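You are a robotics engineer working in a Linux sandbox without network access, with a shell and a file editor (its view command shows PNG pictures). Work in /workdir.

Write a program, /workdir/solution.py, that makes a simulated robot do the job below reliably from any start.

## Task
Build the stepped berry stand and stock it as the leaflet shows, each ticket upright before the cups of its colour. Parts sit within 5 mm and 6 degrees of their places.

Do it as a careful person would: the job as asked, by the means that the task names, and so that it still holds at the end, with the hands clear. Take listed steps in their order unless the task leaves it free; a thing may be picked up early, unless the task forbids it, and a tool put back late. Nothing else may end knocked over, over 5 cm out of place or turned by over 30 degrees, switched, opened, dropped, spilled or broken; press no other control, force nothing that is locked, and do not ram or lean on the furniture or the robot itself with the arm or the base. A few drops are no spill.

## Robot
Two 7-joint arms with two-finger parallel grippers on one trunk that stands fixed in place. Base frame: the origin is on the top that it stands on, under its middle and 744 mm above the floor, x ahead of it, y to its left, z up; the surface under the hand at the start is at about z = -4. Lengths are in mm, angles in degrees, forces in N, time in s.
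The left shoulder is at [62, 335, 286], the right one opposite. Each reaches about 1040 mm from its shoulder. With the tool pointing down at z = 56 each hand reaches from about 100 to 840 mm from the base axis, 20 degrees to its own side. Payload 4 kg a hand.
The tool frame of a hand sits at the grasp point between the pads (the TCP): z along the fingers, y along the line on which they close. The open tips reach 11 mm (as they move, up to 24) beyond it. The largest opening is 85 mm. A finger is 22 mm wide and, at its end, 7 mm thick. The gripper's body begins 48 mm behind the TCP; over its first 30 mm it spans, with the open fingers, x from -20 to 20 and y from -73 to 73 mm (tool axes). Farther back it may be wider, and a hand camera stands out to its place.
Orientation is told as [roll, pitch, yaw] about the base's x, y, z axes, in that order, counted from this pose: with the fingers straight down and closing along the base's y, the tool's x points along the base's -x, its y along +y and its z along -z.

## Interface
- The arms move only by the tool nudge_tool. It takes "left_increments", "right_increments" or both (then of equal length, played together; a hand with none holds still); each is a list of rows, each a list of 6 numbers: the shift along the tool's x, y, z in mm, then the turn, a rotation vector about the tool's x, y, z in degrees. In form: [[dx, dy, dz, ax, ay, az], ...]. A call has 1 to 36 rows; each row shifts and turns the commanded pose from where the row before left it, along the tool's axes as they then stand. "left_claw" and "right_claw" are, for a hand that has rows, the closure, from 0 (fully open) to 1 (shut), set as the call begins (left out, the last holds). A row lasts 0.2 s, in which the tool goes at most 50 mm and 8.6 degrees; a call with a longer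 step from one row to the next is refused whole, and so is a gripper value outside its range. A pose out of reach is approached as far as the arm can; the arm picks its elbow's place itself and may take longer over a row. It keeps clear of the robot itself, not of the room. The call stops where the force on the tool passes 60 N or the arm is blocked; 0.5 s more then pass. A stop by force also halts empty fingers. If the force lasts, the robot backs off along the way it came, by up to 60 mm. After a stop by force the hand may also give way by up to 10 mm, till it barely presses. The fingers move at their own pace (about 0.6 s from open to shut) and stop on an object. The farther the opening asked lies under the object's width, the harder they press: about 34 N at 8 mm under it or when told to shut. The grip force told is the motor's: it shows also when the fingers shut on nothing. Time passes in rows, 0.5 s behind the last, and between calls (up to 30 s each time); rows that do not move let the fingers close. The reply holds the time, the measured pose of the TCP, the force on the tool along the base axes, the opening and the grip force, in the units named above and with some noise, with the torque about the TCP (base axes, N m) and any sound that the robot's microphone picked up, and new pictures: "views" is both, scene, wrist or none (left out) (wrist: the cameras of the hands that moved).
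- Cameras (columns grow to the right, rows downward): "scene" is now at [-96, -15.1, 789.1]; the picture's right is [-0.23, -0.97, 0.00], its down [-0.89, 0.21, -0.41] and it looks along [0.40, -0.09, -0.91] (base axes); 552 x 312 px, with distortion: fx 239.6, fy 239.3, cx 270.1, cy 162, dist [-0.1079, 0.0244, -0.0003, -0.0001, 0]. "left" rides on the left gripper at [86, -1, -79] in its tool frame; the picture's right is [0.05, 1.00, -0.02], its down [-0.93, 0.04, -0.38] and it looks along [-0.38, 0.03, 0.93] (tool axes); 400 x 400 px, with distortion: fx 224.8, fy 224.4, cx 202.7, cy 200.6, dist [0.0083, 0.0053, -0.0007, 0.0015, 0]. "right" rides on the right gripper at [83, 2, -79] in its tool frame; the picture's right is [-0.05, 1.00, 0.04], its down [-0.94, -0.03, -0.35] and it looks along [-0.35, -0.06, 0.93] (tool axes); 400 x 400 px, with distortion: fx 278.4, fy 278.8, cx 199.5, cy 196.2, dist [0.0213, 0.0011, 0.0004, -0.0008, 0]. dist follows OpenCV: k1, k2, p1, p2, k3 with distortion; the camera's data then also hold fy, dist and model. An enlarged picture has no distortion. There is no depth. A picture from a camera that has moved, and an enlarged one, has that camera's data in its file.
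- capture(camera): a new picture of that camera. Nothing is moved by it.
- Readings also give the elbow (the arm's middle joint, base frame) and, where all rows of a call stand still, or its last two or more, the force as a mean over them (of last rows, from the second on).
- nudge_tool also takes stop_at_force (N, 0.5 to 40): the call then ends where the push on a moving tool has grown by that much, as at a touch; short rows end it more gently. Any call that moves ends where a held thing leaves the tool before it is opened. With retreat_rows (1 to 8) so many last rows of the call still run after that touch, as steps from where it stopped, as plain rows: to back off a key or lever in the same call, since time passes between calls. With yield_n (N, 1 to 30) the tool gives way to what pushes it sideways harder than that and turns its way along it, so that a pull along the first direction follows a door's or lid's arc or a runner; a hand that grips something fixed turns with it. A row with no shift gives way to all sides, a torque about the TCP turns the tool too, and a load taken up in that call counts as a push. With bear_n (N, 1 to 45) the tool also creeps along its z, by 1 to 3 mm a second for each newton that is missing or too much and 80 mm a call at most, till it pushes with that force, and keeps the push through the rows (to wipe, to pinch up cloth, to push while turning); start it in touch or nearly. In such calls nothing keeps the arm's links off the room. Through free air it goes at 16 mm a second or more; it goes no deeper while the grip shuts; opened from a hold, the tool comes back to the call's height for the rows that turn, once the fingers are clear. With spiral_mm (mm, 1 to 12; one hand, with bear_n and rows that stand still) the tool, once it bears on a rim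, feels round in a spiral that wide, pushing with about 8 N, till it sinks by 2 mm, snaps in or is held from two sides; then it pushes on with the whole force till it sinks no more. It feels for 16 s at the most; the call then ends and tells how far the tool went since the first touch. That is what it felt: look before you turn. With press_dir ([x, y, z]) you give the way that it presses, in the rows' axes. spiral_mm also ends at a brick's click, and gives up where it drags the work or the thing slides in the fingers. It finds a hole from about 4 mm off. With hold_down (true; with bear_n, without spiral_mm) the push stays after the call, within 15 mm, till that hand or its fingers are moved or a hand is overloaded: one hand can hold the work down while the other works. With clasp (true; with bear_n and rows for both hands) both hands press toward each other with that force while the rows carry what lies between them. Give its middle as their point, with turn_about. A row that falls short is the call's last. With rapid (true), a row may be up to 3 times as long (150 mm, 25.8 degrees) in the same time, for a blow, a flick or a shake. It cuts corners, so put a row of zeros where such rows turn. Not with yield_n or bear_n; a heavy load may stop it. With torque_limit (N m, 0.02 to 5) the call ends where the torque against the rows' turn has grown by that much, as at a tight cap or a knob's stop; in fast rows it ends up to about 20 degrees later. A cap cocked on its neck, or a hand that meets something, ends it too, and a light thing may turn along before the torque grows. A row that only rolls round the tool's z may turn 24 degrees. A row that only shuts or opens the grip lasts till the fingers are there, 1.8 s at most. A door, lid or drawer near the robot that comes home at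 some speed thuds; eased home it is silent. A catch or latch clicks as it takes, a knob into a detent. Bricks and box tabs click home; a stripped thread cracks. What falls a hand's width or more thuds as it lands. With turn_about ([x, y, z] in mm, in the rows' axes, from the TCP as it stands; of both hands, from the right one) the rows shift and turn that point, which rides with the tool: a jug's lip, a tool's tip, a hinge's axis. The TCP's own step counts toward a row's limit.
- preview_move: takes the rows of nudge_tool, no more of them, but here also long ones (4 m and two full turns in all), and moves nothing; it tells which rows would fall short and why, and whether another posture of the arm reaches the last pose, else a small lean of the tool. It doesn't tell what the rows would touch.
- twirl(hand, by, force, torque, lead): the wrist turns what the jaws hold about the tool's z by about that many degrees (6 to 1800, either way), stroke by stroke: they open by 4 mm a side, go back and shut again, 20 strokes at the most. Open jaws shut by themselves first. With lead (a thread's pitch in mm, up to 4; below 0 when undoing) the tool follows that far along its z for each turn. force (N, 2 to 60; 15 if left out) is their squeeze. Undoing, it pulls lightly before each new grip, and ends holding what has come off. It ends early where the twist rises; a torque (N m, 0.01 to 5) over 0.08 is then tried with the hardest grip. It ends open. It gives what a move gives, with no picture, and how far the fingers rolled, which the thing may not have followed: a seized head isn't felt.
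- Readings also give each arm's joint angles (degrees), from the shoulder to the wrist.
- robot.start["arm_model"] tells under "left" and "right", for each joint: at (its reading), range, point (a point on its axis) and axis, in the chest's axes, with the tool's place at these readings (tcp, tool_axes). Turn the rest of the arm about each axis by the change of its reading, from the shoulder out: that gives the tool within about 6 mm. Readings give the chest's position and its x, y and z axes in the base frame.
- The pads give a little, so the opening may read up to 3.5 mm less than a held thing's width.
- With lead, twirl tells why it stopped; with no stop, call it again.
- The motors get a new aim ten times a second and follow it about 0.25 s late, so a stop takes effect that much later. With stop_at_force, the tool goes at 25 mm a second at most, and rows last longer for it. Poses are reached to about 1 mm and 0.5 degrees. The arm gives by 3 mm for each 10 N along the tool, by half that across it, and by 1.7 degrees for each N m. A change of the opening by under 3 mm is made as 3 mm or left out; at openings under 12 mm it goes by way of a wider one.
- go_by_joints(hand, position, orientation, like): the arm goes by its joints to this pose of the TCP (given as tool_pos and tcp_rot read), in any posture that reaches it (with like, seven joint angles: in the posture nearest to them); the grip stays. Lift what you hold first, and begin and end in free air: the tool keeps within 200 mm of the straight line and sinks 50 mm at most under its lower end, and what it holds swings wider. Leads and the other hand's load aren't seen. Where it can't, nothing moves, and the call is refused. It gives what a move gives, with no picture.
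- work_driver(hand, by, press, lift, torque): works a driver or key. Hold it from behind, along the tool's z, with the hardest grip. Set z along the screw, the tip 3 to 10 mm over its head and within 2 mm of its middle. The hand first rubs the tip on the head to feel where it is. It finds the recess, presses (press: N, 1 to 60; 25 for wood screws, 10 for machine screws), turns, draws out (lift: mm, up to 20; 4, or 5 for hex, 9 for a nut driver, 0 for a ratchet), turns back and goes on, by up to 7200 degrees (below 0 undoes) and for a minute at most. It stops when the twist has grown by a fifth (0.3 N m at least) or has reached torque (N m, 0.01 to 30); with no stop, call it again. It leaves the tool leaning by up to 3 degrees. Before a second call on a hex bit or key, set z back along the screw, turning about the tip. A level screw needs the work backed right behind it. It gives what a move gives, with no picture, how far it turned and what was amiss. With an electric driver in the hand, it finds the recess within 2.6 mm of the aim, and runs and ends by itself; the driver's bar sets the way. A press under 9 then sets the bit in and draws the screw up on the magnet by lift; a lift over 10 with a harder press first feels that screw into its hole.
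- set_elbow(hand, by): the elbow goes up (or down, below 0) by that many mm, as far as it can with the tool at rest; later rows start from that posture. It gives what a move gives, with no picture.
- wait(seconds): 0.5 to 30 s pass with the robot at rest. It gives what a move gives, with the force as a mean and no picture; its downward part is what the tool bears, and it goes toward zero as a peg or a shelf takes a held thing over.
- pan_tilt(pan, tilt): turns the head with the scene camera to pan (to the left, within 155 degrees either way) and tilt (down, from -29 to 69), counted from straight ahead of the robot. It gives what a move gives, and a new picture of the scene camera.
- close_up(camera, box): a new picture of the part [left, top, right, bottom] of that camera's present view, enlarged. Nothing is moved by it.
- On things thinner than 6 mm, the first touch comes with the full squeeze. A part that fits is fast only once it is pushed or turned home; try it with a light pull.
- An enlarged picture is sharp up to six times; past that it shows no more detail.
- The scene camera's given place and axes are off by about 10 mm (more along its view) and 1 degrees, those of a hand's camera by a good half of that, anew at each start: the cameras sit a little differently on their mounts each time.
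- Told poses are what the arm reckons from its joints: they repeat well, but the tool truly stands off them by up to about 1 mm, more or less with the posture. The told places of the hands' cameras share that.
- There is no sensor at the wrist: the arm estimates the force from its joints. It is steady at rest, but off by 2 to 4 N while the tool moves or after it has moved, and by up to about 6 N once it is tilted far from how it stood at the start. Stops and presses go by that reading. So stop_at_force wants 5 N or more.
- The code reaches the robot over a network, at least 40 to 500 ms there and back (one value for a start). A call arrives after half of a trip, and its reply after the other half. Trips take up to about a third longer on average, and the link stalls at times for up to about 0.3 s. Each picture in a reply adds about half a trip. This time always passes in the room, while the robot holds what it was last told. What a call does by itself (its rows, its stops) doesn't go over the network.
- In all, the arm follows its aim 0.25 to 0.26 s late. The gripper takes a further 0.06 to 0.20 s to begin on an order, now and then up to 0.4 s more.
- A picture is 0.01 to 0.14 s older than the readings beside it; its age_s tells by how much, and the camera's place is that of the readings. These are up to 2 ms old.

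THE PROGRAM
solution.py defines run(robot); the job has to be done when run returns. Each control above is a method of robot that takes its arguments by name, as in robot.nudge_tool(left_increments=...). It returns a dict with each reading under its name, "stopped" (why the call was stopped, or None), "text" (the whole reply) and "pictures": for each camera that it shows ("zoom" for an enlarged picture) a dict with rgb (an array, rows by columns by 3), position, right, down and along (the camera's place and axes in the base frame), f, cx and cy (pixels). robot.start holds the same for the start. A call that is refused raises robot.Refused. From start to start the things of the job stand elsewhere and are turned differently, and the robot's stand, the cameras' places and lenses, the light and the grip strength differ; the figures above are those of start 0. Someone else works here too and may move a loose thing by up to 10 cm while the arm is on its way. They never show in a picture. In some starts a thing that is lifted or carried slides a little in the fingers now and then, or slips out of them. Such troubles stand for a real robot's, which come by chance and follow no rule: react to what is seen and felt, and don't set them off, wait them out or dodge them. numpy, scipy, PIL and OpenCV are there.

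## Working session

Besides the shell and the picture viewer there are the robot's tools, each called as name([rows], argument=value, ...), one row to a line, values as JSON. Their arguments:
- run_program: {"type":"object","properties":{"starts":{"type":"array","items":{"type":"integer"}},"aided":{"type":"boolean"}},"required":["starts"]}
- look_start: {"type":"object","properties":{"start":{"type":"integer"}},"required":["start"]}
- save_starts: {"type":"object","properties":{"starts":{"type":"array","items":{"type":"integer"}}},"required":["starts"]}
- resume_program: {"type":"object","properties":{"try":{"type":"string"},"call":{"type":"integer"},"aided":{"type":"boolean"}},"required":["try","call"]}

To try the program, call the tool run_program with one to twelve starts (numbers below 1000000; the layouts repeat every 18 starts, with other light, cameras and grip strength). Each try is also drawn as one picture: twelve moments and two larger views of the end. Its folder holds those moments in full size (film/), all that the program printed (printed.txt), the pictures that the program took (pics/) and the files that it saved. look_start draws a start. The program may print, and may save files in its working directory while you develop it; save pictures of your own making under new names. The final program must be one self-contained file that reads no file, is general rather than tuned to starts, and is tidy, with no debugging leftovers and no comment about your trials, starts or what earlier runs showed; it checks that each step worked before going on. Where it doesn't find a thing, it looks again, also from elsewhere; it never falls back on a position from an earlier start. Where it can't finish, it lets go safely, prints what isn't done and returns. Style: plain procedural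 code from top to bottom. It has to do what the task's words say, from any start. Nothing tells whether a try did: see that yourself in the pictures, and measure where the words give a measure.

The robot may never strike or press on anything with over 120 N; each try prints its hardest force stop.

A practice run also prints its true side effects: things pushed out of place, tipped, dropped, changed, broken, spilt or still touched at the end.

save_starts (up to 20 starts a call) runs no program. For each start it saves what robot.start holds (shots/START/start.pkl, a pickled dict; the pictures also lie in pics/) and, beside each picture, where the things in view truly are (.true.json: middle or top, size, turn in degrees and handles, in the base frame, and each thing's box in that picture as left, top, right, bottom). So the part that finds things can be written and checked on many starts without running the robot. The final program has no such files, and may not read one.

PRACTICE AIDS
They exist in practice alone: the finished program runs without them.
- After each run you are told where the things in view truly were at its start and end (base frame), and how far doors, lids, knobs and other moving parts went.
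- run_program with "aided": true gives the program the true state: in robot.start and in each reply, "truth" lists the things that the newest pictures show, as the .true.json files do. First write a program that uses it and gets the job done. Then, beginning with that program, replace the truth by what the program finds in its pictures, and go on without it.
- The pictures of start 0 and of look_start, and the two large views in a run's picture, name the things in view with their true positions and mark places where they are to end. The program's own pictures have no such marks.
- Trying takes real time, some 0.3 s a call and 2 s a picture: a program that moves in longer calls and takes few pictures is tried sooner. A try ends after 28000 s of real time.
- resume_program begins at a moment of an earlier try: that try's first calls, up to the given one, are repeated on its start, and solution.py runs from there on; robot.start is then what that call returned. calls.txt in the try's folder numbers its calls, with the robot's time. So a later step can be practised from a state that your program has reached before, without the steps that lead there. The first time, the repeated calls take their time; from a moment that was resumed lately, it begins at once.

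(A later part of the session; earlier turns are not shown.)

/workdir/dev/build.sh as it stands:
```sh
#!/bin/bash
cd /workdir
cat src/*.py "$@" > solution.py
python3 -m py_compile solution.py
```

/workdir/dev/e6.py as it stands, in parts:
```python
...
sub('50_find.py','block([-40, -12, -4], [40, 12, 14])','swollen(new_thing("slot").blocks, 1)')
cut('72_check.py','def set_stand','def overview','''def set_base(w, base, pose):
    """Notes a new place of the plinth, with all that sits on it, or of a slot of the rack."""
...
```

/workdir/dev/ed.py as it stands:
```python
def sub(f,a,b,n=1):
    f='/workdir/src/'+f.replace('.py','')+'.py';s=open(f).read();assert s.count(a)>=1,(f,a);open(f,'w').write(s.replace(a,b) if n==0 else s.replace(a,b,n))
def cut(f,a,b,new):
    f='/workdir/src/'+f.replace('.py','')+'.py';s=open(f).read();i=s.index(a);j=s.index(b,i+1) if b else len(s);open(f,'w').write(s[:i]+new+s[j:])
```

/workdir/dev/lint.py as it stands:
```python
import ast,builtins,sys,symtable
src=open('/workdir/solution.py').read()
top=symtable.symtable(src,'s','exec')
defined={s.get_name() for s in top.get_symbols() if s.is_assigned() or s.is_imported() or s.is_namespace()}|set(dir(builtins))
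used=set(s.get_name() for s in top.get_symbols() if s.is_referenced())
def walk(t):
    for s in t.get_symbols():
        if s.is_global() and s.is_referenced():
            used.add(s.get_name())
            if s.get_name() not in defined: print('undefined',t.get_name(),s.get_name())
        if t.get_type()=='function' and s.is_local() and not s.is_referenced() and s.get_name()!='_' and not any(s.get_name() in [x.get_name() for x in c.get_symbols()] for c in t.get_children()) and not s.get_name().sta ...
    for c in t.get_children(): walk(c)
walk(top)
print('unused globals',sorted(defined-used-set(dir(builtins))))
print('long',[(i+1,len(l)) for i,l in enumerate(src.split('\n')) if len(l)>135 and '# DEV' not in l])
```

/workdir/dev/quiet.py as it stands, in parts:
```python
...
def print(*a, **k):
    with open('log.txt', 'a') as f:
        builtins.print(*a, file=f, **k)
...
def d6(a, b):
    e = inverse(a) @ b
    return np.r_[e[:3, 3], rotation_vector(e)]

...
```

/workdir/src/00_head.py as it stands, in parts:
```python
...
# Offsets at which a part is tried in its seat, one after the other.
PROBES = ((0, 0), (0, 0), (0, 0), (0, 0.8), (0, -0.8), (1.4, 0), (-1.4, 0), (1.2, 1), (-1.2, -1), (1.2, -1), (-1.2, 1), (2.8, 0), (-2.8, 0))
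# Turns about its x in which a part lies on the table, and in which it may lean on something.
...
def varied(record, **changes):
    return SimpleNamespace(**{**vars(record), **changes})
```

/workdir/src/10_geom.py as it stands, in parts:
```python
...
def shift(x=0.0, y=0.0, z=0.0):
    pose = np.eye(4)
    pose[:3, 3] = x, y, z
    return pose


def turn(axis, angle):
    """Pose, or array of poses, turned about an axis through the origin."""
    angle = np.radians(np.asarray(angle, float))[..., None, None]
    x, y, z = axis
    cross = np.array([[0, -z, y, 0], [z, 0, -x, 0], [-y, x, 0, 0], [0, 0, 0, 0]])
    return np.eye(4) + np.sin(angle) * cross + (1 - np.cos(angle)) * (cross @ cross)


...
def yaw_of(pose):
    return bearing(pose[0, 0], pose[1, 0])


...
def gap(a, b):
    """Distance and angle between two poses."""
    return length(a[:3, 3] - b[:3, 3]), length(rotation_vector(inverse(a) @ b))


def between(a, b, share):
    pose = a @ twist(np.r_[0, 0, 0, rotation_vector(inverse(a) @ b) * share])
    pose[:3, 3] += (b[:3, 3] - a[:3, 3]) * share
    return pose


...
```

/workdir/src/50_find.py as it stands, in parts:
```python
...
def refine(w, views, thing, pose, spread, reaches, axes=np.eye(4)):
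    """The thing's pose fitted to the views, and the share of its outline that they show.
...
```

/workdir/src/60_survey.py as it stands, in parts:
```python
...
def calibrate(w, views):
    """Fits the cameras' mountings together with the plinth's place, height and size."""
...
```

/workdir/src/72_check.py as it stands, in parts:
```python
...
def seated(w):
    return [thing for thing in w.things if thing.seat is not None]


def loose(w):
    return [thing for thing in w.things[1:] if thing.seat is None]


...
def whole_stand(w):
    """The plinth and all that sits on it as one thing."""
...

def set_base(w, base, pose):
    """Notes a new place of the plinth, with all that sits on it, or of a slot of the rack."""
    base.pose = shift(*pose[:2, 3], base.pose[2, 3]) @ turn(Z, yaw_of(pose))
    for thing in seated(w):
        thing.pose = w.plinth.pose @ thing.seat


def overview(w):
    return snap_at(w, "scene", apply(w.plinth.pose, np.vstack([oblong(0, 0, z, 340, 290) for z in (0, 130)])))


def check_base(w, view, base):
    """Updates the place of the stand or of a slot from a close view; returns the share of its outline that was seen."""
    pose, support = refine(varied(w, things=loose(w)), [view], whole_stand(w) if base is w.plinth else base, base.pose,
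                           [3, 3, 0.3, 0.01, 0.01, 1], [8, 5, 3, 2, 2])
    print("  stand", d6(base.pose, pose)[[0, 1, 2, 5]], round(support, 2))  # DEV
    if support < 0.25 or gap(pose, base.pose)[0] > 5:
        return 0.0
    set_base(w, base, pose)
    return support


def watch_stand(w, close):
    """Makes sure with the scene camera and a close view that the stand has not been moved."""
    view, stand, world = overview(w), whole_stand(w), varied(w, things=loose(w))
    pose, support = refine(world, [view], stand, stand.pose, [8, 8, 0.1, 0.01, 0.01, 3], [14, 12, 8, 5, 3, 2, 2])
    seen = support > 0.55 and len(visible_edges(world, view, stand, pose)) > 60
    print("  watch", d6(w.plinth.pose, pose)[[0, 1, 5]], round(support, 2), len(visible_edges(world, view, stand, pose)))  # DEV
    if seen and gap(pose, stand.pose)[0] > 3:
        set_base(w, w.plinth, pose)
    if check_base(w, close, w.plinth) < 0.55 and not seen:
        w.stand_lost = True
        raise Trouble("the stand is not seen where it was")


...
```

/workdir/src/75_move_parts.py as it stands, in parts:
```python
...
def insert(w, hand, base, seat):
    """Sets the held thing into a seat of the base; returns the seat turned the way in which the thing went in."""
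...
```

```bash
cd /workdir && cat src/70_plan.py src/30_see.py; cat dev/quiet.py dev/g.sh dev/ed.py
```

```text
# ---------------------------------------------------------------- planning a transfer

def new_grip(point, width, depth, facing, lean, cost):
    """A way to hold a thing: the pads close on the point, and their tips reach the depth beyond it.

    Unleaned, the hand comes down the z of the facing pose and closes along its y.
    """
    pose = shift(*point) @ facing @ turn(Y, lean) @ DOWN @ shift(z=depth - tip_reach(width))
    return SimpleNamespace(pose=pose, width=width, release=min(width + SLACK, 85), cost=cost + (lean / 16) ** 2)


def low_grip(point, width, above, facing, lean, cost):
    """A grip on a flat thing in which the tips stay just above the point on its underside."""
    return new_grip(point + (above + 11 * abs(np.sin(np.radians(lean)))) * facing[:3, 2], width, 0, facing, lean, cost)


def grips(w, thing):
    """The ways to hold the thing, cheapest first; the dearest ones serve when it has fallen over."""
    s, plain, leans = w.scale, np.eye(4), np.array([0, 12, -12, 24, -24, 36, -36, 48, -48])
    spins = turn(Z, [0, 180])
    if thing.kind == "cup":
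        found = [new_grip(s * (CUP.rim - 1) * Z, 2 * s * CUP.rim_radius, depth, plain, lean, (16 - depth) / 2)
                 for depth in (16, 12) for lean in [*leans, 58, -58, 68, -68, 82, -82]]
    elif thing.kind == "side":
        found = [new_grip(s * np.array([6, 0, z]), s * SIDE.thickness, 14, spin, lean, (z - 50) / 20 + 3 * i)
                 for z in (50, 56) for i, spin in enumerate(spins) for lean in leans]
        found += [low_grip(s * np.array([x, face * SIDE.thickness / 2, top / 2]), s * top, 1.5, turn(X, 90 * face) @ spin, lean, cost)
                  for x, top, cost in ((-12, SIDE.low + SIDE.rise, 10), (-40, SIDE.low, 14))
                  for face in (-1, 1) for spin in spins for lean in leans]
    elif thing.kind == "tread":
        found = [low_grip(x * X, s * TREAD.width, 2.5, plain, lean, abs(x) / 10 + abs(lean) / 12)
                 for x in (0, 25, -25, 50, -50, 75, -75, 100, -100) for lean in leans]
        found += [low_grip(s * np.array([x, 0, TREAD.height]), s * TREAD.width, 1.5, turn(X, 180), lean, 10 + abs(x) / 10)
                  for x in (0, 60) for lean in (0, 25, 45)]
        found += [new_grip(s * np.array([x, 14, TREAD.height / 2]), s * TREAD.height, 14, turn(X, -90) @ spin, lean, 10)
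                  for x in (-37, 37) for spin in spins for lean in (0, 25, 45)]
    else:
        # A ticket is held by its faces, near the end that is farther from the camera, so that the knuckles pass between the cups.
        found = [new_grip([x * s, 0, s * TICKET.height - 5], s * TICKET.thickness, 7, plain, lean, abs(x - 17) / 10)
                 for x in (17, 22, 8, -17) for lean in leans]
        flat, underside = turn(X, -90), -s * TICKET.thickness / 2
        found += [low_grip(np.array([0, underside, 27 * s]), s * TICKET.length, 0.7, flat @ turn(Z, -90) @ spin, lean, 30)
                  for spin in spins for lean in [*leans, 60]]
        found += [low_grip(np.array([0, underside, s * TICKET.height / 2]), s * TICKET.height, 0.7, flat @ spin, 0, 32)
                  for spin in spins]
    body, fitting = moved(thing.blocks, plain, s), []
    for grip in found:
        balls = beads(hand_blocks(grip.width)[:5], 8)
        if clearance(apply(grip.pose, balls[:, :3])[None], balls[:, 3], body)[0] > 3:
            fitting += [varied(grip, hand=hand, opening=min(grip.width + spare, 85), cost=grip.cost + 5 * i)
                        for i, spare in enumerate(SPARES) for hand in HANDS]
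    return sorted(fitting, key=lambda grip: grip.cost)


def best_approach(w, hand, thing, tools, opening, picking):
    """Cost, tool pose and first posture of the best of several ways to pick or place the thing, the other arm being parked."""
    w = varied(w, reading={**w.reading, other_hand(hand) + "_joint angles": PARKED})
    balls, lowered = beads(hand_blocks(opening), 6), varied(w, table=w.table - 12)
    back, up = tools @ shift(z=-HOVER if picking else -60), shift(z=LIFT) @ tools
    above = apply(tools, balls[:, :3])[..., 2] - balls[:, 3] - w.table
    # Only the finger tips may come close to the table, and a plan leaves room for a load that sits a little askew.
    room = (above[:, balls[:, 2] < -20].min(1) - 6 * (w.held[hand] is None)) * (above.min(1) > 0) * (tools[:, 2, 2] < 0)
    for poses in (tools, tools @ shift(z=-15), tools @ shift(z=-35), tools @ shift(z=-60), back, shift(z=LIFT / 2) @ tools, up):
        alive = room > 1
        if alive.any():
            room[alive] = np.minimum(room[alive], hand_room(lowered, hand, poses[alive], balls, [thing]))
    alive = room > 1
    if not alive.any():
        return np.inf, None, None
    paths = np.stack([back, (back + tools) / 2, tools, (tools + up) / 2, up], 1)[alive]
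    joints, cost = best_postures(w, hand, paths if picking else paths[:, ::-1], [thing])
    cost += 6 * np.maximum(1 - room[alive] / 12, 0) ** 2 + (joints[:, 6] / 200) ** 2
    return cost.min(), tools[alive][cost.argmin()], joints[cost.argmin()]


def best_pick(w, thing, grip):
    return best_approach(w, grip.hand, thing, thing.pose @ likenesses(thing) @ grip.pose, grip.opening, True)


def best_place(w, thing, grip, targets):
    return best_approach(w, grip.hand, thing, targets @ grip.pose, grip.release, False)


def plan_transfer(w, things, options, targets):
    """The thing and the grip with which one of the targets is reached most easily, or None."""
    best = None
    for grip in options:
        for thing in things:
            limit = best.cost if best else np.inf
            cost = grip.cost + thing.misses[grip.hand] * w.random.uniform(1, 4)
            cost += 0.5 * (np.abs(joints_of(w, other_hand(grip.hand)) - PARKED).max() > 10)
            if cost < limit:
                effort, tool, joints = best_pick(w, thing, grip)
                cost += effort
            if cost < limit:
                effort, end, _ = best_place(w, thing, grip, targets)
                cost += effort
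            if cost < limit:
                best = SimpleNamespace(thing=thing, hand=grip.hand, grip=grip, cost=cost, tool=tool, joints=joints,
                                       target=end @ inverse(grip.pose))
    return best


def free_rests(w, thing, turned):
    """Poses in which the thing, so turned, can rest on a free part of the table: the best few for each direction."""
    places = grid([120, -480], [600, 481], 30, w.table)
    blocks = np.vstack([surroundings(w, [thing])[1:], mast_blocks(), own_column(w, "left"), own_column(w, "right")])
    balls = beads(moved(thing.blocks, resting(w, thing, turned), w.scale), 20)
    rests = [np.empty((0, 4, 4))]
    for yaw in turn(Z, np.arange(0, 360, 30)):
        poses = np.array([shift(*place) for place in places]) @ yaw
        room = clearance(apply(poses, balls[:, :3]), balls[:, 3], blocks)
        best = np.argsort(length(places - 340 * X) / 15 - np.minimum(room, 55) + w.random.uniform(0, 8, len(room)))[:4]
        rests.append(poses[best[room[best] > 18]] @ resting(w, thing, turned))
    return np.concatenate(rests)


def free_slots(w, thing):
    """Poses in which the thing, if it is a ticket, can stand in the rack."""
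    tickets = [other for other in w.things if other.kind == thing.kind == "ticket"]
    taken = [other.pose for other in tickets if other is not thing and other.pose is not None]
    return np.reshape([other.rack @ likenesses(thing) for other in tickets
                       if other.rack is not None and all(gap(other.rack, pose)[0] > 45 for pose in taken)], (-1, 4, 4))


def rest_choices(w, thing):
    """Groups of poses in which the thing can be put down, the safest first: in a rack, upright, on end, as it lies."""
    if thing.kind == "ticket":
        yield free_slots(w, thing)
        yield np.reshape([side.rack @ shift(x) @ turn(X, lean) @ likenesses(thing) for side in w.things for x in (-60, 0, 60)
                          for lean in (-12, 12) if side.kind == "side" and side.rack is not None], (-1, 4, 4))
    for angle in {"side": (0, 90), "tread": (0, 90, -90)}.get(thing.kind, [0]):
        yield free_rests(w, thing, turn(Y, angle))
    lying = np.concatenate([turn(X, tilt) @ likenesses(thing) for tilt in LYING[thing.kind]])
    yield free_rests(w, thing, lying[np.argmax(lying[:, 2, :3] @ thing.pose[2, :3])])


def plan_relay(w, thing, options, goals):
    """A transfer of the thing to a rest from which it can be taken to a goal or at least to a safer rest; or None."""
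    without = varied(w, things=[other for other in w.things if other is not thing])
    first = [grip for grip in options if best_pick(w, thing, grip)[0] < np.inf]
    final = [grip for grip in options if best_place(w, thing, grip, goals)[0] < np.inf]
    stages = [(final, goals)]
    for rests in rest_choices(w, thing) if first and final else ():
        untried = rests
        for _ in range(8):
            plan = len(untried) and plan_transfer(w, [thing], first, untried)
            if not plan:
                break
            if any(plan_transfer(without, [varied(thing, pose=plan.target)], *stage) for stage in stages):
                return plan
            untried = untried[[max(gap(rest, plan.target)) > 20 for rest in untried]]
        if len(untried) and tilt_of(thing.pose) > 20:
            stages.append(([grip for grip in options if best_place(w, thing, grip, untried[:12])[0] < np.inf], untried))
    return None


# ---------------------------------------------------------------- fitting shapes to pictures

def lens(view, correction):
    """Matrix from the base frame to pixels; the correction is shift, turn and change of focal length in percent."""
    focal = view.focal * (1 + correction[6] / 100)
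    inner = np.array([[focal, 0, view.middle[0], 0], [0, focal, view.middle[1], 0], [0, 0, 1, 0], [0, 0, 0, 1]])
    return inner @ inverse(view.pose @ twist(correction))


def lens_of(w, view):
    return lens(view, w.correction[view.camera])


def eye_of(w, view):
    return (view.pose @ twist(w.correction[view.camera]))[:3, 3]


def project(matrix, points):
    seen = apply(matrix, points)
    return seen[..., :2] / np.maximum(seen[..., 2:], 1e-3) - 1e6 * (seen[..., 2:] < 10)


def on_level(w, view, pixels, level):
    """Where the rays through pixels meet a level plane."""
    pixels, eye = np.asarray(pixels, float), eye_of(w, view)
    rays = apply(inverse(lens_of(w, view)), np.concatenate([pixels, np.ones_like(pixels[..., :1])], -1)) - eye
    return eye + rays * (level - eye[2]) / np.minimum(rays[..., 2:], -1e-3)


def in_picture(view, pixels, border=3):
    return ((pixels > border) & (pixels < np.array(view.image.shape[1::-1]) - 1 - border)).all(-1)


def sample(image, pixels):
    flat = np.clip(pixels, -9, 9999).astype(np.float32).reshape(-1, 2)
    padded = np.resize(flat, (len(flat) // 1024 + 1, 1024, 2))
    values = cv2.remap(image, padded, None, cv2.INTER_LINEAR, borderMode=cv2.BORDER_REPLICATE)
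    return values.reshape(-1, *image.shape[2:])[:len(flat)].reshape(*pixels.shape[:-1], *image.shape[2:])


def hidden(points, eye, blocks, margin):
    """Which points have a block between them and the eye."""
    behind = np.zeros(len(points), bool)
    for first in range(0, len(points) * bool(len(blocks)), 2000):
        start = within_blocks(points[first:first + 2000], blocks)
        way = within_blocks(eye, blocks) - start + 1e-9
        half = blocks[:, 12:15] + blocks[:, 15:] + margin
        a, b = (-half - start) / way, (half - start) / way
        behind[first:first + 2000] = (np.maximum(np.minimum(a, b).max(-1), 0) < np.minimum(np.maximum(a, b).min(-1), 0.9)).any(-1)
    return behind


def visible_edges(w, view, thing, pose):
    """The thing's edge samples that the view should show: its outline, or that of its face where a thin part lies flat."""
    eye, placed = eye_of(w, view), sized(pose, w.scale)
    own_eye = apply(inverse(placed), eye)
    along, inner, outer = np.einsum("ni,nji->jn", unit(own_eye - thing.edges[:, :3]), thing.edges[:, 3:12].reshape(-1, 3, 3))
    outline = np.abs(thing.edges[:, 7]) > 0.99 if lies_flat(thing, pose) else outer <= 0
    edges = thing.edges[outline & (inner > 0) & (np.abs(along) < 0.96) & (thing.edges[:, 2] >= thing.sunk)]
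    edges = edges[in_picture(view, project(lens_of(w, view) @ placed, edges[:, :3]))]
    points = apply(placed, edges[:, :3])
    return edges[~(hidden(edges[:, :3], own_eye, thing.core, -0.15) | hidden(points, eye, view.robot, 1.5)
                   | hidden(points, eye, part_blocks(w, [thing]), -0.3))]


def edge_pixels(matrix, edges):
    """Pixels of edge samples and the directions from them into their faces."""
    pixels = project(matrix, edges[:, :3])
    along = unit(project(matrix, edges[:, :3] + 0.2 * edges[:, 3:6]) - pixels)
    return pixels, along[..., ::-1] * [1, -1]


def find_steps(view, pixels, inward, tints, reach):
    """Offset and strength of the colour step nearest to each expected edge point."""
    offsets = np.arange(-reach - 3, reach + 3.01, 0.5)
    sideways = inward[:, None, None, ::-1] * [1, -1] * np.array([-1.5, -0.5, 0.5, 1.5])[:, None]
    colours = sample(view.image, pixels[:, None, None] + inward[:, None, None] * offsets[:, None, None] + sideways).mean(2)
    slope = ndimage.gaussian_filter1d((colours * tints[:, None]).sum(-1), 1.8, axis=1, order=1) * 2
    slope /= colours.mean((1, 2))[:, None] + 15
    before, middle, after = slope[:, 4:-6], slope[:, 5:-5], slope[:, 6:-4]
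    peaks = np.where((middle >= before) & (middle > after), np.maximum(middle, 0), 0)
    best = np.arange(len(pixels)), np.argmax(peaks / (1 + (offsets[5:-5] / reach) ** 2), 1)
    fine = 0.25 * (after[best] - before[best]) / np.maximum(2 * middle[best] - before[best] - after[best], 1e-9)
    return offsets[5:-5][best[1]] + np.clip(fine, -0.25, 0.25), peaks[best]


def fit(sights, matrices, spread, reaches, guess=0.0):
    """Finds the unknowns that lay edge samples on the pictures' edges.

    sights pairs views with samples, matrices(unknowns) gives each pair's projection and spread says how far
    the unknowns may stray from zero. Returns them, their uncertainty and the share of samples found per pair.
    """
    spread = np.asarray(spread, float)
    values = guess + np.zeros(len(spread))
    for reach in reaches:
        found, weights = [], []
        for (view, edges), matrix in zip(sights, matrices(values)):
            pixels, inward = edge_pixels(matrix, edges)
            offset, strength = find_steps(view, pixels, inward, edges[:, 12:], reach)
            found.append((edges[:, :3], pixels + inward * offset[:, None], inward))
            weights.append(np.clip((strength - 0.008) / 0.05, 0, 1))
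        weights = np.concatenate(weights)

        def misses(unknowns):
            return np.concatenate([((project(matrix, points) - pixels) * inward).sum(1)
                                   for (points, pixels, inward), matrix in zip(found, matrices(unknowns))])

        miss = misses(values)
        rates = np.stack([misses(values + 0.001 * step) - miss for step in np.diag(spread)], 1) / 0.001
        for tolerance in reach * np.array([0.8, 0.5, 0.3, 0.25]):
            weighted = rates.T * (weights / (1 + (miss / tolerance) ** 2) ** 2 / (3 * tolerance) ** 2)
            doubt = np.linalg.inv(weighted @ rates + np.eye(len(spread)))
            step = -doubt @ (weighted @ miss + values / spread)
            values, miss = values + step * spread, miss + rates @ step
    good = np.split((np.abs(miss) < 1.2) & (weights > 0.1), np.cumsum([len(edges) for _, edges in sights])[:-1])
    return values, np.sqrt(np.diag(doubt)) * spread, np.array([hits.mean() for hits in good])


import builtins, pickle, time
_W = []
def print(*a, **k):
    with open('log.txt', 'a') as f:
        builtins.print(*a, file=f, **k)
np.set_printoptions(precision=2, suppress=True, linewidth=200)
_snap, _call, _N, _C = snap, call, [0], [0]
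TRUTH = {}
def call(w, control, **a):
    _C[0] += 1
    j0 = control == 'go_by_joints' and joints_of(w, a['hand'])
    try:
        r = _call(w, control, **a)
    except Refusal as e:
        print('   [%d] WHY' % _C[0], str(e)[:230]); raise
    if control == 'go_by_joints' and (r['stopped'] or np.abs(joints_of(w, a['hand']) - a['like']).max() > 8 or length(tool_of(w, a['hand'])[:3, 3] - a['position']) > 5):
        print('   [%d] ODD' % _C[0], a['hand'], j0, np.array(a['like']), joints_of(w, a['hand']), np.array(a['position']), tool_of(w, a['hand'])[:3, 3], joints_of(w, other_hand(a['hand'])), r['text'].split('clock')[0][:300])
    if r.get('truth'): TRUTH['last'] = r['truth']
    if r.get('stopped'): print('   [%d] %s stopped: %s' % (_C[0], control, r['stopped'][:90]))
    if control != 'close_up' and ('sound' in r['text'] or 'hear' in r['text']): print('   [%d] SOUND' % _C[0], [l for l in r['text'].split('\n') if 'sound' in l or 'hear' in l])
    return r
def state(w):
    d = {k: v for k, v in vars(w).items() if k != 'robot'}
    d['reading'] = {k: v for k, v in w.reading.items() if k != 'pictures'}
    return d
def snap(w, camera, box=None):
    v = _snap(w, camera, box)
    d = state(w)
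    d['things'] = [SimpleNamespace(**{k: x for k, x in vars(t).items() if k not in ('edges', 'spots', 'core', 'blocks')}) for t in w.things]
    d['held'] = {h: next((i for i, t in enumerate(w.things) if t is w.held[h]), None) for h in HANDS}
    d.pop('plinth'); d.pop('steps', None)
    pickle.dump(({**vars(v), 'image': cv2.imencode('.png', np.clip(v.image, 0, 255).astype(np.uint8))[1]}, d), open('v%04d.pkl' % _C[0], 'wb'))
    return v
def checkpoint(w):
    pickle.dump(state(w), open('w%04d.pkl' % _C[0], 'wb'))
    print('== call', _C[0], 'clock', w.reading['clock'], 'cpu', round(time.process_time()))
def d6(a, b):
    e = inverse(a) @ b
    return np.r_[e[:3, 3], rotation_vector(e)]

_glide = glide
def glide(w, hand, goal, *a, **k):
    j0, t0 = joints_of(w, hand), tool_of(w, hand)
    try:
        return _glide(w, hand, goal, *a, **k)
    except Trouble:
        print('   GLIDE', _C[0], 'wanted', d6(t0, goal), 'miss', d6(goal, tool_of(w, hand)), j0, joints_of(w, hand), w.reading['text'].split('\n')[0][:200])
        raise

def lost(w, hand):
    snap(w, 'scene')
    print('LOST', [(t['name'], t['centre'], t['tilt']) for t in call(w, 'capture', camera='scene').get('truth', []) if t['tilt']])
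#!/bin/bash
cd /workdir
grep -E "TROUBLE|LOST|SOUND|GLIDE|REFUSED|MEASURE|SEEK|EXAMINE|^The |^Not done|^On |^Looking|^One view|DROP" runs/$1*/log.txt /dev/null | sed 's/runs.[0-9]*_start//; s/.log.txt//; s/array//g; s/  */ /g' | cut -c1-${2:-170}
def sub(f,a,b,n=1):
    f='/workdir/src/'+f.replace('.py','')+'.py';s=open(f).read();assert s.count(a)>=1,(f,a);open(f,'w').write(s.replace(a,b) if n==0 else s.replace(a,b,n))
def cut(f,a,b,new):
    f='/workdir/src/'+f.replace('.py','')+'.py';s=open(f).read();i=s.index(a);j=s.index(b,i+1) if b else len(s);open(f,'w').write(s[:i]+new+s[j:])
```

```bash
cd /workdir && cat src/50_find.py; grep -n "def new_thing" -A14 src/20_shapes.py
```

```text
# ---------------------------------------------------------------- finding things

def grid(low, high, step, level):
    return np.stack(np.meshgrid(np.arange(low[0], high[0], step), np.arange(low[1], high[1], step), level), -1).reshape(-1, 3)


def open_to(w, view, points):
    """Which points are in the picture and not behind the robot."""
    return in_picture(view, project(lens_of(w, view), points)) & ~hidden(points, eye_of(w, view), view.robot, 0)


def table_colour(w, view):
    """The commonest nearly neutral colour at the table's level."""
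    points = grid([0, -500], [700, 500], 8, w.table)
    colours = sample(cv2.blur(view.image, (5, 5)), project(lens_of(w, view), points[open_to(w, view, points)]))
    logs = np.log(np.vstack([colours, np.full(3, np.median(view.image))]) + 4)
    cast = np.zeros(2)
    for share in (60, 50, 40):
        away = length(np.diff(logs) - cast)
        common = np.median(logs[away <= np.percentile(away, share)], 0)
        cast = np.diff(common)
    return np.exp(common) - 4


def balanced(w, view):
    """Sets the camera's white balance from this view."""
    table = table_colour(w, view)
    w.balance[view.camera] = w.balance[view.camera] * table.mean() / table
    view.image = (view.image * table.mean() / table).astype(np.float32)
    return view


def pixels_per_mm(w, view):
    return view.focal / max(1.2 * eye_of(w, view)[2], 150)


def paint_map(w, view, paint):
    """1 where the view shows the paint, with lettering and small gaps filled in, and 0 elsewhere."""
    if paint not in view.maps:
        soft = cv2.GaussianBlur(view.image, (0, 0), 1.0)
        red, green, blue = cv2.split(np.log(soft + 4))
        hue, saturation = bearing(red - green, green - blue), np.hypot(red - green, green - blue)
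        if paint == "white":
            mask = (saturation < 0.16) & (soft.mean(-1) > 1.15 * table_colour(w, view).mean())
        else:
            middle, leeway, least = PAINTS[paint]
            mask = (np.abs(wrap(hue - middle)) < leeway) & (saturation > least)
        size = 2 * round(4 * pixels_per_mm(w, view)) + 1
        view.maps[paint] = cv2.morphologyEx(cv2.medianBlur(mask.astype(np.uint8), 3), cv2.MORPH_CLOSE,
                                            cv2.getStructuringElement(cv2.MORPH_ELLIPSE, (size, size))).astype(np.float32)
    return view.maps[paint]


def outline_scores(matrix, eye, image, edges, places, reach):
    """For each place, how well the image steps up across the edges when they are shifted there."""
    which, edge_of = np.nonzero(((eye - places) @ edges[:, 6:9].T > (edges[:, :3] * edges[:, 6:9]).sum(1))
                                & ((eye - places) @ edges[:, 9:12].T <= (edges[:, :3] * edges[:, 9:12]).sum(1)))
    pixels, inward = edge_pixels(matrix, np.c_[places[which] + edges[edge_of, :3], edges[edge_of, 3:6]])
    inside, outside = sample(image, pixels + reach * inward), sample(image, pixels - reach * inward)
    rise = ((inside - outside) * edges[edge_of, 12:]).sum(1) / ((inside + outside).mean(1) / 2 + 15)
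    return np.bincount(which, np.tanh(np.maximum(rise, 0) / 0.15), len(places)) / (np.bincount(which, None, len(places)) + 1)


def search(w, view, thing, places, turns, step, count, least):
    """The poses, made of a place and a turn, in which the thing's outline matches the view best.

    At least that share of its spots has to show its paint; with none asked for, the thing is near its known pose.
    """
    matrix, eye = lens_of(w, view), eye_of(w, view)
    reach = 0.5 * step * pixels_per_mm(w, view) + 0.5
    soft, paint = (cv2.GaussianBlur(image, (0, 0), 0.6 * reach) for image in (view.image, paint_map(w, view, thing.paint)))
    edges = w.random.permutation(thing.edges[thing.edges[:, 2] >= thing.sunk])[:2000 if thing.kind == "cup" else 300]
    if least:
        middle = middle_of(w, thing, turns[0])[2] * Z
        places = places[sample(cv2.dilate(paint, np.ones((15, 15))), project(matrix, places + middle)) > 0.5]
        places = places[open_to(w, view, places + middle)]
    else:
        edges = visible_edges(w, view, thing, thing.pose)
    found = []
    for turned in turns:
        spots, near = apply(sized(turned, w.scale), thing.spots), places
        for some, needed in ((spots[::len(spots) // 3], 0.6 * least), (spots, least)):
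            score = sample(paint, project(matrix, near[:, None] + some)).mean(1) * bool(least)
            near, score = near[score >= needed], score[score >= needed]
        for i in range(0, len(near), 1000):
            score[i:i + 1000] += outline_scores(matrix, eye, soft, moved_edges(edges, turned, w.scale), near[i:i + 1000], reach)
        found += [(score[i], shift(*near[i]) @ turned) for i in np.argsort(-score)[:40 * count - 39]]
    best = []
    for _, pose in sorted(found, key=lambda pair: -pair[0]):
        if all(length(pose[:3, 3] - other[:3, 3]) > 2.5 * step for other in best):
            best.append(pose)
            if len(best) == count:
                break
    return best


def refine(w, views, thing, pose, spread, reaches, axes=np.eye(4)):
    """The thing's pose fitted to the views, and the share of its outline that they show.

    The spread holds the leeway along and about the given axes.
    """
    support = 0.0
    for stage in (reaches[:-1], reaches[-2:]):
        sights = [(view, edges) for view in views if len(edges := visible_edges(w, view, thing, pose)) > 11]
        if not sights:
            return pose, 0.0
        middle = shift(*middle_of(w, thing, pose)) @ axes
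        before = np.array([lens_of(w, view) @ middle for view, _ in sights])
        after = sized(inverse(middle) @ pose, w.scale)
        values, _, shares = fit(sights, lambda v: before @ twist(v) @ after, spread, stage)
        pose = middle @ twist(values) @ inverse(middle) @ pose
        support = np.average(shares, weights=[len(edges) for _, edges in sights])
    return pose, support


def painted(w, view, thing, pose):
    """Share of the thing's spots that show its paint."""
    spots = apply(sized(pose, w.scale), thing.spots)
    spots = spots[open_to(w, view, spots)]
    return (sample(paint_map(w, view, thing.paint), project(lens_of(w, view), spots)).sum() + 0.7) / (len(spots) + 1)


def settle(w, views, thing, start, spread, axes=np.eye(4)):
    reach = int(np.clip(max(spread[:2]) * views[0].focal / length(eye_of(w, views[0]) - start[:3, 3]), 4, 12))
    return refine(w, views, thing, start, spread, [reach, reach] + [reach, 7, 5] * (spread is ANYHOW) + [3, 2, 2], axes)


def best_match(w, views, thing, starts, spread):
    """The best of the fits from several starting poses, and the trust that its outline and paint deserve."""
    fits = [settle(w, views, thing, start, spread) for start in starts]
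    fits = [(pose, support * min(1.0, painted(w, views[0], thing, pose) / 0.65) - 0.08 * (tilt_of(pose) > 110)) for pose, support in fits]
    return max(fits, key=lambda pair: pair[1], default=(None, 0.0))


def locate(w, view, thing, spread, axes=np.eye(4)):
    """Pose and support of a thing that stands within a few spreads of where it is expected."""
    middle = shift(*middle_of(w, thing, thing.pose)) @ axes
    axis = np.argmax(spread[3:])
    angles = np.linspace(-3, 3, 6 * int(np.ceil(spread[3 + axis] / 4)) + 1) * spread[3 + axis]
    turns = middle @ turn(np.eye(3)[axis], angles) @ inverse(middle) @ thing.pose
    steps = [np.arange(-round(1.5 * reach), round(1.5 * reach) + 1) * 2.5 * (reach > 1) for reach in spread[:3]]
    places = np.unique(np.stack(np.meshgrid(*steps), -1).reshape(-1, 3), axis=0) @ axes[:3, :3].T
    expected = refine(w, [view], thing, thing.pose, spread, [4, 3, 2, 2], axes)
    starts = [thing.pose] + search(w, view, thing, places, turns, 2.5, 3, 0.0)
    best = max((settle(w, [view], thing, start, spread, axes) for start in starts), key=lambda pair: pair[1])
    return best if best[1] > expected[1] + 0.06 else expected


def find_and_size(w, view, thing, low, high, turns):
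    """Pose and scale of a large thing whose size is known only roughly."""
    places = grid(low, high, 10, w.table + np.arange(-90, 91, 36))
    pose, trust = best_match(w, [view], thing, search(w, view, thing, places, turns, 13, 4, 0.7), [13, 13, 30, 0.2, 0.2, 5])
    if trust < 0.6:
        raise Trouble(f"the {thing.name} was not found")
    eye = eye_of(w, view)
    factor = (eye[2] - w.table) / (eye[2] - pose[2, 3])
    return shift(*(factor - 1) * (pose[:3, 3] - eye)) @ pose, factor * w.scale


def table_edge(w, view, frame, outward, across, sense):
    """How far along the frame's x the table ends: where the brightness steps up (sense 1) or down (-1) along a line."""
    points = apply(frame, np.stack(np.meshgrid(outward, across, 0), -1).reshape(-1, 3))
    level = np.log(sample(view.image, project(lens_of(w, view), points)).mean(1) + 8)
    clear = open_to(w, view, points) & ~hidden(points + 9 * Z, eye_of(w, view), surroundings(w), 6) & (level > 2.2)
    level, clear = level.reshape(len(across), -1), clear.reshape(len(across), -1)
    clear = clear[:, 6:] & clear[:, :-6]
    steps = np.tanh(sense * (level[:, 6:] - level[:, :-6]) / 0.25) * clear
    return outward[3 + np.argmax(steps.sum(0) / (clear.sum(0) + 0.3 * len(across)))]


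def find_room(w, view):
    """Finds the leaflet, the walls behind it and on the right, and the next table on the left."""
    plain = varied(w, scale=1.0, room={})
    leaflet = new_thing("leaflet")
    pose, size = find_and_size(plain, view, leaflet, [380, -450], [800, 450], turn(Z, np.arange(-118, -61, 2)) @ turn(X, LEAFLET.slope))
    frame = shift(*pose[:3, 3]) @ turn(Z, yaw_of(pose) + 90)
    plain.room["leaflet"] = moved(leaflet.blocks, pose, size)
    back = table_edge(plain, view, frame, np.arange(110, 400, 3), np.arange(-500, 600, 10), 1)
    right = table_edge(plain, view, frame @ turn(Z, -90), np.arange(240, 900, 3), np.arange(-500, back, 8), 1)
    left = table_edge(plain, view, frame @ turn(Z, 90), np.arange(240, 1100, 3), np.arange(-back, 500, 8), -1)
    w.room.update(leaflet=swollen(plain.room["leaflet"], 6), walls=moved(
        [block([back - 15, -1500, 0], [back + 300, 1500, 1500]), block([-1500, -right - 300, 0], [back, 15 - right, 1500]),
         block([-900, left + 50, 0], [back, left + 900, 230])], frame))
    w.leaflet = sized(pose, size)
    w.top = SimpleNamespace(frame=frame, low=[-700, 10 - right], high=[back, left])


def free_places(w, view, step, around):
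    """Points of the table that the view shows; around is a point and a radius, or None."""
    places = apply(w.top.frame, grid(w.top.low, w.top.high, step, 0)) * [1, 1, 0] + w.table * Z
    if around:
        places = places[length(places[:, :2] - around[0][:2]) < around[1]]
    places = places[in_picture(view, project(lens_of(w, view), places))]
    return places[~hidden(places, eye_of(w, view), w.room["leaflet"], -6)]


def search_steps(thing):
    """How finely a thing is sought, in place and in angle."""
    return {"plinth": (10, 4), "side": (7, 6), "tread": (7, 4), "ticket": (4, 9), "cup": (3, 15)}[thing.kind]


def find_upright(w, view, thing, around=None):
    """Looks for a loose thing that stands as it was laid out."""
    step, angle = search_steps(thing)
    places = free_places(w, view, step, around) + RACK.floor * Z * bool(thing.sunk)
    places = places[clearance(places[:, None] + 8 * Z, 0.0, part_blocks(w, [thing])) > 14]
    turns = turn(Z, np.arange(0, 360 / len(likenesses(thing)), angle))
    starts = search(w, view, thing, places, turns, step, 4, 0.6 if thing.colour else 0.7)
    pose, trust = best_match(w, [view], thing, starts, [step, step, 0.5, 0.1, 0.1, 5])
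    print(" ", thing.name, round(trust, 2), end="")  # DEV
    if trust > FOUND[thing.kind]:
        thing.pose = pose
        if thing.sunk:
            rack = block([-112, -22, -4], [112, 22, 16]) if thing.kind == "side" else swollen(new_thing("slot").blocks, 1)
            thing.rack, w.room[id(thing)] = pose, moved(rack, pose, w.scale)
    return trust > FOUND[thing.kind]


def unexplained(w, view, paint):
    """The view with the paint of the known parts faded."""
    mask = paint_map(w, view, paint).copy()
    for thing in w.things[1:]:
        if thing.pose is not None and thing.paint == paint:
            pixels = project(lens_of(w, view) @ sized(thing.pose, w.scale), thing.edges[:, :3])
            if np.abs(pixels).max() < 9999:
                cv2.fillConvexPoly(mask, cv2.convexHull(pixels.astype(np.int32)), 0.4)
    return varied(view, maps={paint: mask})


def fallen_poses(w, view, thing, around, tilts, levels):
    """For each tilt and each height above the table, the poses in which the thing matches the view best."""
    step, angle = search_steps(thing)
    places, yaws = free_places(w, view, step, around), turn(Z, np.arange(0, 360, angle))
    return [pose for tilt in tilts for level in levels
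            for pose in search(w, view, thing, places + level * Z, yaws @ resting(w, thing, turn(X, tilt)), step, 2, 0.55)]


def match_fallen(w, views, thing, around):
    """Pose and trust of a thing that may lie anyhow; the bare table is the likeliest place."""
    views = [unexplained(w, views[0], thing.paint)] + views[1:]
    starts = fallen_poses(w, views[0], thing, around, LYING[thing.kind], [0])
    level = best_match(w, views, thing, starts, ON_TABLE)
    if level[1] > 0.9:
        return level
    starts += fallen_poses(w, views[0], thing, around, LYING[thing.kind], [22, 50, 80, 110])
    starts += fallen_poses(w, views[0], thing, around, LEANING[thing.kind], [0, 30, 70])
    free = best_match(w, views, thing, starts, ANYHOW)
    if free[1] <= level[1] + 0.06:
        return level
    if level[0] is not None and np.abs(heights(w, thing, free[0]) - heights(w, thing, level[0])).max() < 5:
        return level[0], free[1]
    return free


def lettering_up(w, view, ticket, pose):
    """The ticket's pose with its top where the name is, which is printed wider than the price."""
    poses = pose, pose @ shift(z=TICKET.height * w.scale) @ turn(Y, 180)
    points = np.array([[sign * x, 0, z] for sign in (-1, 1) for x in range(15, 24) for z in range(28, 33)])
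    return max(poses, key=lambda way: sample(view.image, project(lens_of(w, view) @ sized(way, w.scale), points)).min(1).mean())


def find_missing(w, view):
    given_up = set()
    for thing in w.things:
        if thing.pose is None and thing.name not in given_up and not find_upright(w, view, thing):
            given_up.add(thing.name)
    return sorted(given_up)


143:def new_thing(kind, pose=None, colour=None):
144-    """A thing has edges to fit, spots that show its paint, a core that hides its own edges and blocks to keep clear of."""
145-    shape, paint = {"plinth": (plinth_shape, "wood"), "side": (side_shape, "white"), "tread": (tread_shape, "wood"),
146-                    "ticket": (ticket_shape, colour), "cup": (cup_shape, colour), "slot": (slot_shape, "wood"),
147-                    "leaflet": (leaflet_shape, "white")}[kind]
148-    edges, core, spots = shape(COLOURS[colour]) if colour else shape()
149-    blocks = np.array([rod(8 * Z, (CUP.rim + 1) * Z, CUP.rim_radius)]) if kind == "cup" else core
150-    return SimpleNamespace(kind=kind, colour=colour, name=f"{colour or ''} {kind}".strip(), pose=pose, edges=edges,
151-                           spots=spots, paint=paint, core=core, blocks=blocks, seat=None, rack=None, last_seen=None,
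152-                           misses=dict.fromkeys(HANDS, 0), sunk=RACK.depth * (kind in ("side", "ticket")))
153-
154-
155-def sized(pose, scale):
156-    return pose @ np.diag([scale, scale, scale, 1.0])
157-
```

```bash
cd /workdir && tail -45 src/60_survey.py && python3 - <<'E'
import sys; sys.path.insert(0,'dev')
from ed import *
cut('72_check','def set_base','def overview','''def set_base(w, base, pose, leeway=0.0):
    """Notes a new place of the plinth, with all that sits on it, or of a slot; its anchor follows to within the leeway."""
    base.pose = shift(*pose[:2, 3], base.pose[2, 3]) @ turn(Z, yaw_of(pose))
    distance, angle = gap(base.pose, base.anchor)
    base.anchor = between(base.pose, base.anchor, leeway / max(distance, 2 * angle, leeway + 1e-6))
    for thing in seated(w):
        thing.pose = w.plinth.pose @ thing.seat


''')
cut('72_check','def check_base','def watch_stand','''def check_base(w, view, base):
    """Updates the place of the stand or of a slot from a close view; returns the share of its outline that was seen.

    The fit starts from the anchor, so that the errors of poor views do not add up.
    """
    pose, support = refine(varied(w, things=loose(w)), [view], whole_stand(w) if base is w.plinth else base, base.anchor,
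                           [1.2, 1.2, 1.2, 0.15, 0.15, 0.5], [8, 5, 3, 2, 2])
    print("  stand", d6(base.anchor, pose)[[0, 1, 2, 5]], round(support, 2))  # DEV
    if support < 0.25 or gap(pose, base.anchor)[0] > 5:
        return 0.0
    set_base(w, base, pose, 0.7)
    return support


''')
sub('72_check','''    if seen and gap(pose, stand.pose)[0] > 3:''','''    if seen and gap(pose, stand.anchor)[0] + gap(pose, stand.anchor)[1] > 2:''')
sub('72_check','d6(w.plinth.pose, pose)[[0, 1, 5]]','d6(w.plinth.anchor, pose)[[0, 1, 5]]')
sub('20_shapes','seat=None, rack=None, last_seen=None,\n                           misses','seat=None, rack=None, last_seen=None,\n                           anchor=pose, misses')
E
```

```text
                  for colour in COLOURS}
        order = sorted(counts, key=lambda colour: counts[colour].argmax())
        pitches = np.diff([counts[colour].argmax() for colour in order])
        print("leaflet", order, pitches, [c.max() for c in counts.values()])  # DEV
        if min(count.max() for count in counts.values()) > 12 and pitches.min() > 0.6 * pitches.max():
            return order
    raise Trouble("the leaflet could not be read")


def begin_afresh(w):
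    """Nothing is known but that the robot stands on the table; the hands keep high above it."""
    w.correction, w.table, w.scale = dict.fromkeys(CAMERAS, np.zeros(7)), -4.0, 1.0
    w.room = {"unseen": block([-400, -1500, 0], [1500, 1500, 130])}
    w.plinth = new_thing("plinth")
    w.things = [w.plinth] + [new_thing(kind) for kind in 3 * ["tread"] + 2 * ["side"]]
    w.things += [new_thing(kind, colour=colour) for kind in 3 * ["cup"] + ["ticket"] for colour in COLOURS]


def survey(w):
    """Measures the room and the cameras, finds the parts and reads the leaflet; tells whether that worked."""
    for pan, tilt in ((0, 58), (-14, 54), (14, 54), (0, 48), (0, 64)):
        begin_afresh(w)
        try:
            clear_hands(w)
            turn_head(w, pan, tilt)
            views = [balanced(w, panorama(w))]
            w.plinth.pose, w.scale = find_and_size(w, views[0], w.plinth, [100, -480], [620, 480], turn(Z, np.arange(0, 360, 4)))
            find_room(w, views[0])
            for hand in HANDS:
                w.strength = max(w.strength, nudge(w, hand, np.zeros((12, 6)), 0)[hand + "_grip_force"])
                print("strength", w.reading[hand + "_grip_force"])  # DEV
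                set_fingers(w, hand, 85)
                views += plinth_views(w, hand)
                travel(w, hand, PARKED)
            calibrate(w, views)
            find_room(w, views[0])
            find_parts(w, views[0])
            w.columns = read_leaflet(w)
            del w.room["unseen"]
            return True
        except Trouble as trouble:
            print(f"Looking again: {trouble}.")
    return False
```

```bash
cd /workdir && python3 - <<'E'
import sys; sys.path.insert(0,'dev')
from ed import *
sub('60_survey','''            calibrate(w, views)
''','''            calibrate(w, views)
            w.plinth.anchor = w.plinth.pose
''')
sub('72_check','gap(pose, stand.anchor)[0] + gap(pose, stand.anchor)[1] > 2','sum(gap(pose, stand.anchor)) > 2')
sub('00_head','PROBES = ((0, 0), (0, 0), (0, 0), (0, 0.8), (0, -0.8), (1.4, 0), (-1.4, 0), (1.2, 1)','PROBES = ((0, 0), (0, 0), (0, 0), (1.4, 0), (-1.4, 0), (0, 0.8), (0, -0.8),\n          (1.2, 1)')
E
dev/build.sh dev/quiet.py && python3 dev/lint.py | grep undef; grep -h "watch" runs/035*/log.txt | awk '{print}' | sed 's/[][]/ /g' | awk '{d=sqrt($2*$2+$3*$3)+($4>0?$4:-$4); if ($5>0.55 && $6>60) print int(d*2)/2}' | sort -n | uniq -c; grep -n "def between" -A8 src/10_geom.py; grep -n "def gap" -A5 src/10_geom.py
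```

```text
     15 0
     40 0.5
     30 1
      8 1.5
      1 2
68:def between(a, b, share):
69-    pose = a @ twist(np.r_[0, 0, 0, rotation_vector(inverse(a) @ b) * share])
70-    pose[:3, 3] += (b[:3, 3] - a[:3, 3]) * share
71-    return pose
72-
73-
74-# ---------------------------------------------------------------- arm kinematics
75-
76-def chain(arm, joints):
63:def gap(a, b):
64-    """Distance and angle between two poses."""
65-    return length(a[:3, 3] - b[:3, 3]), length(rotation_vector(inverse(a) @ b))
66-
67-
68-def between(a, b, share):
```

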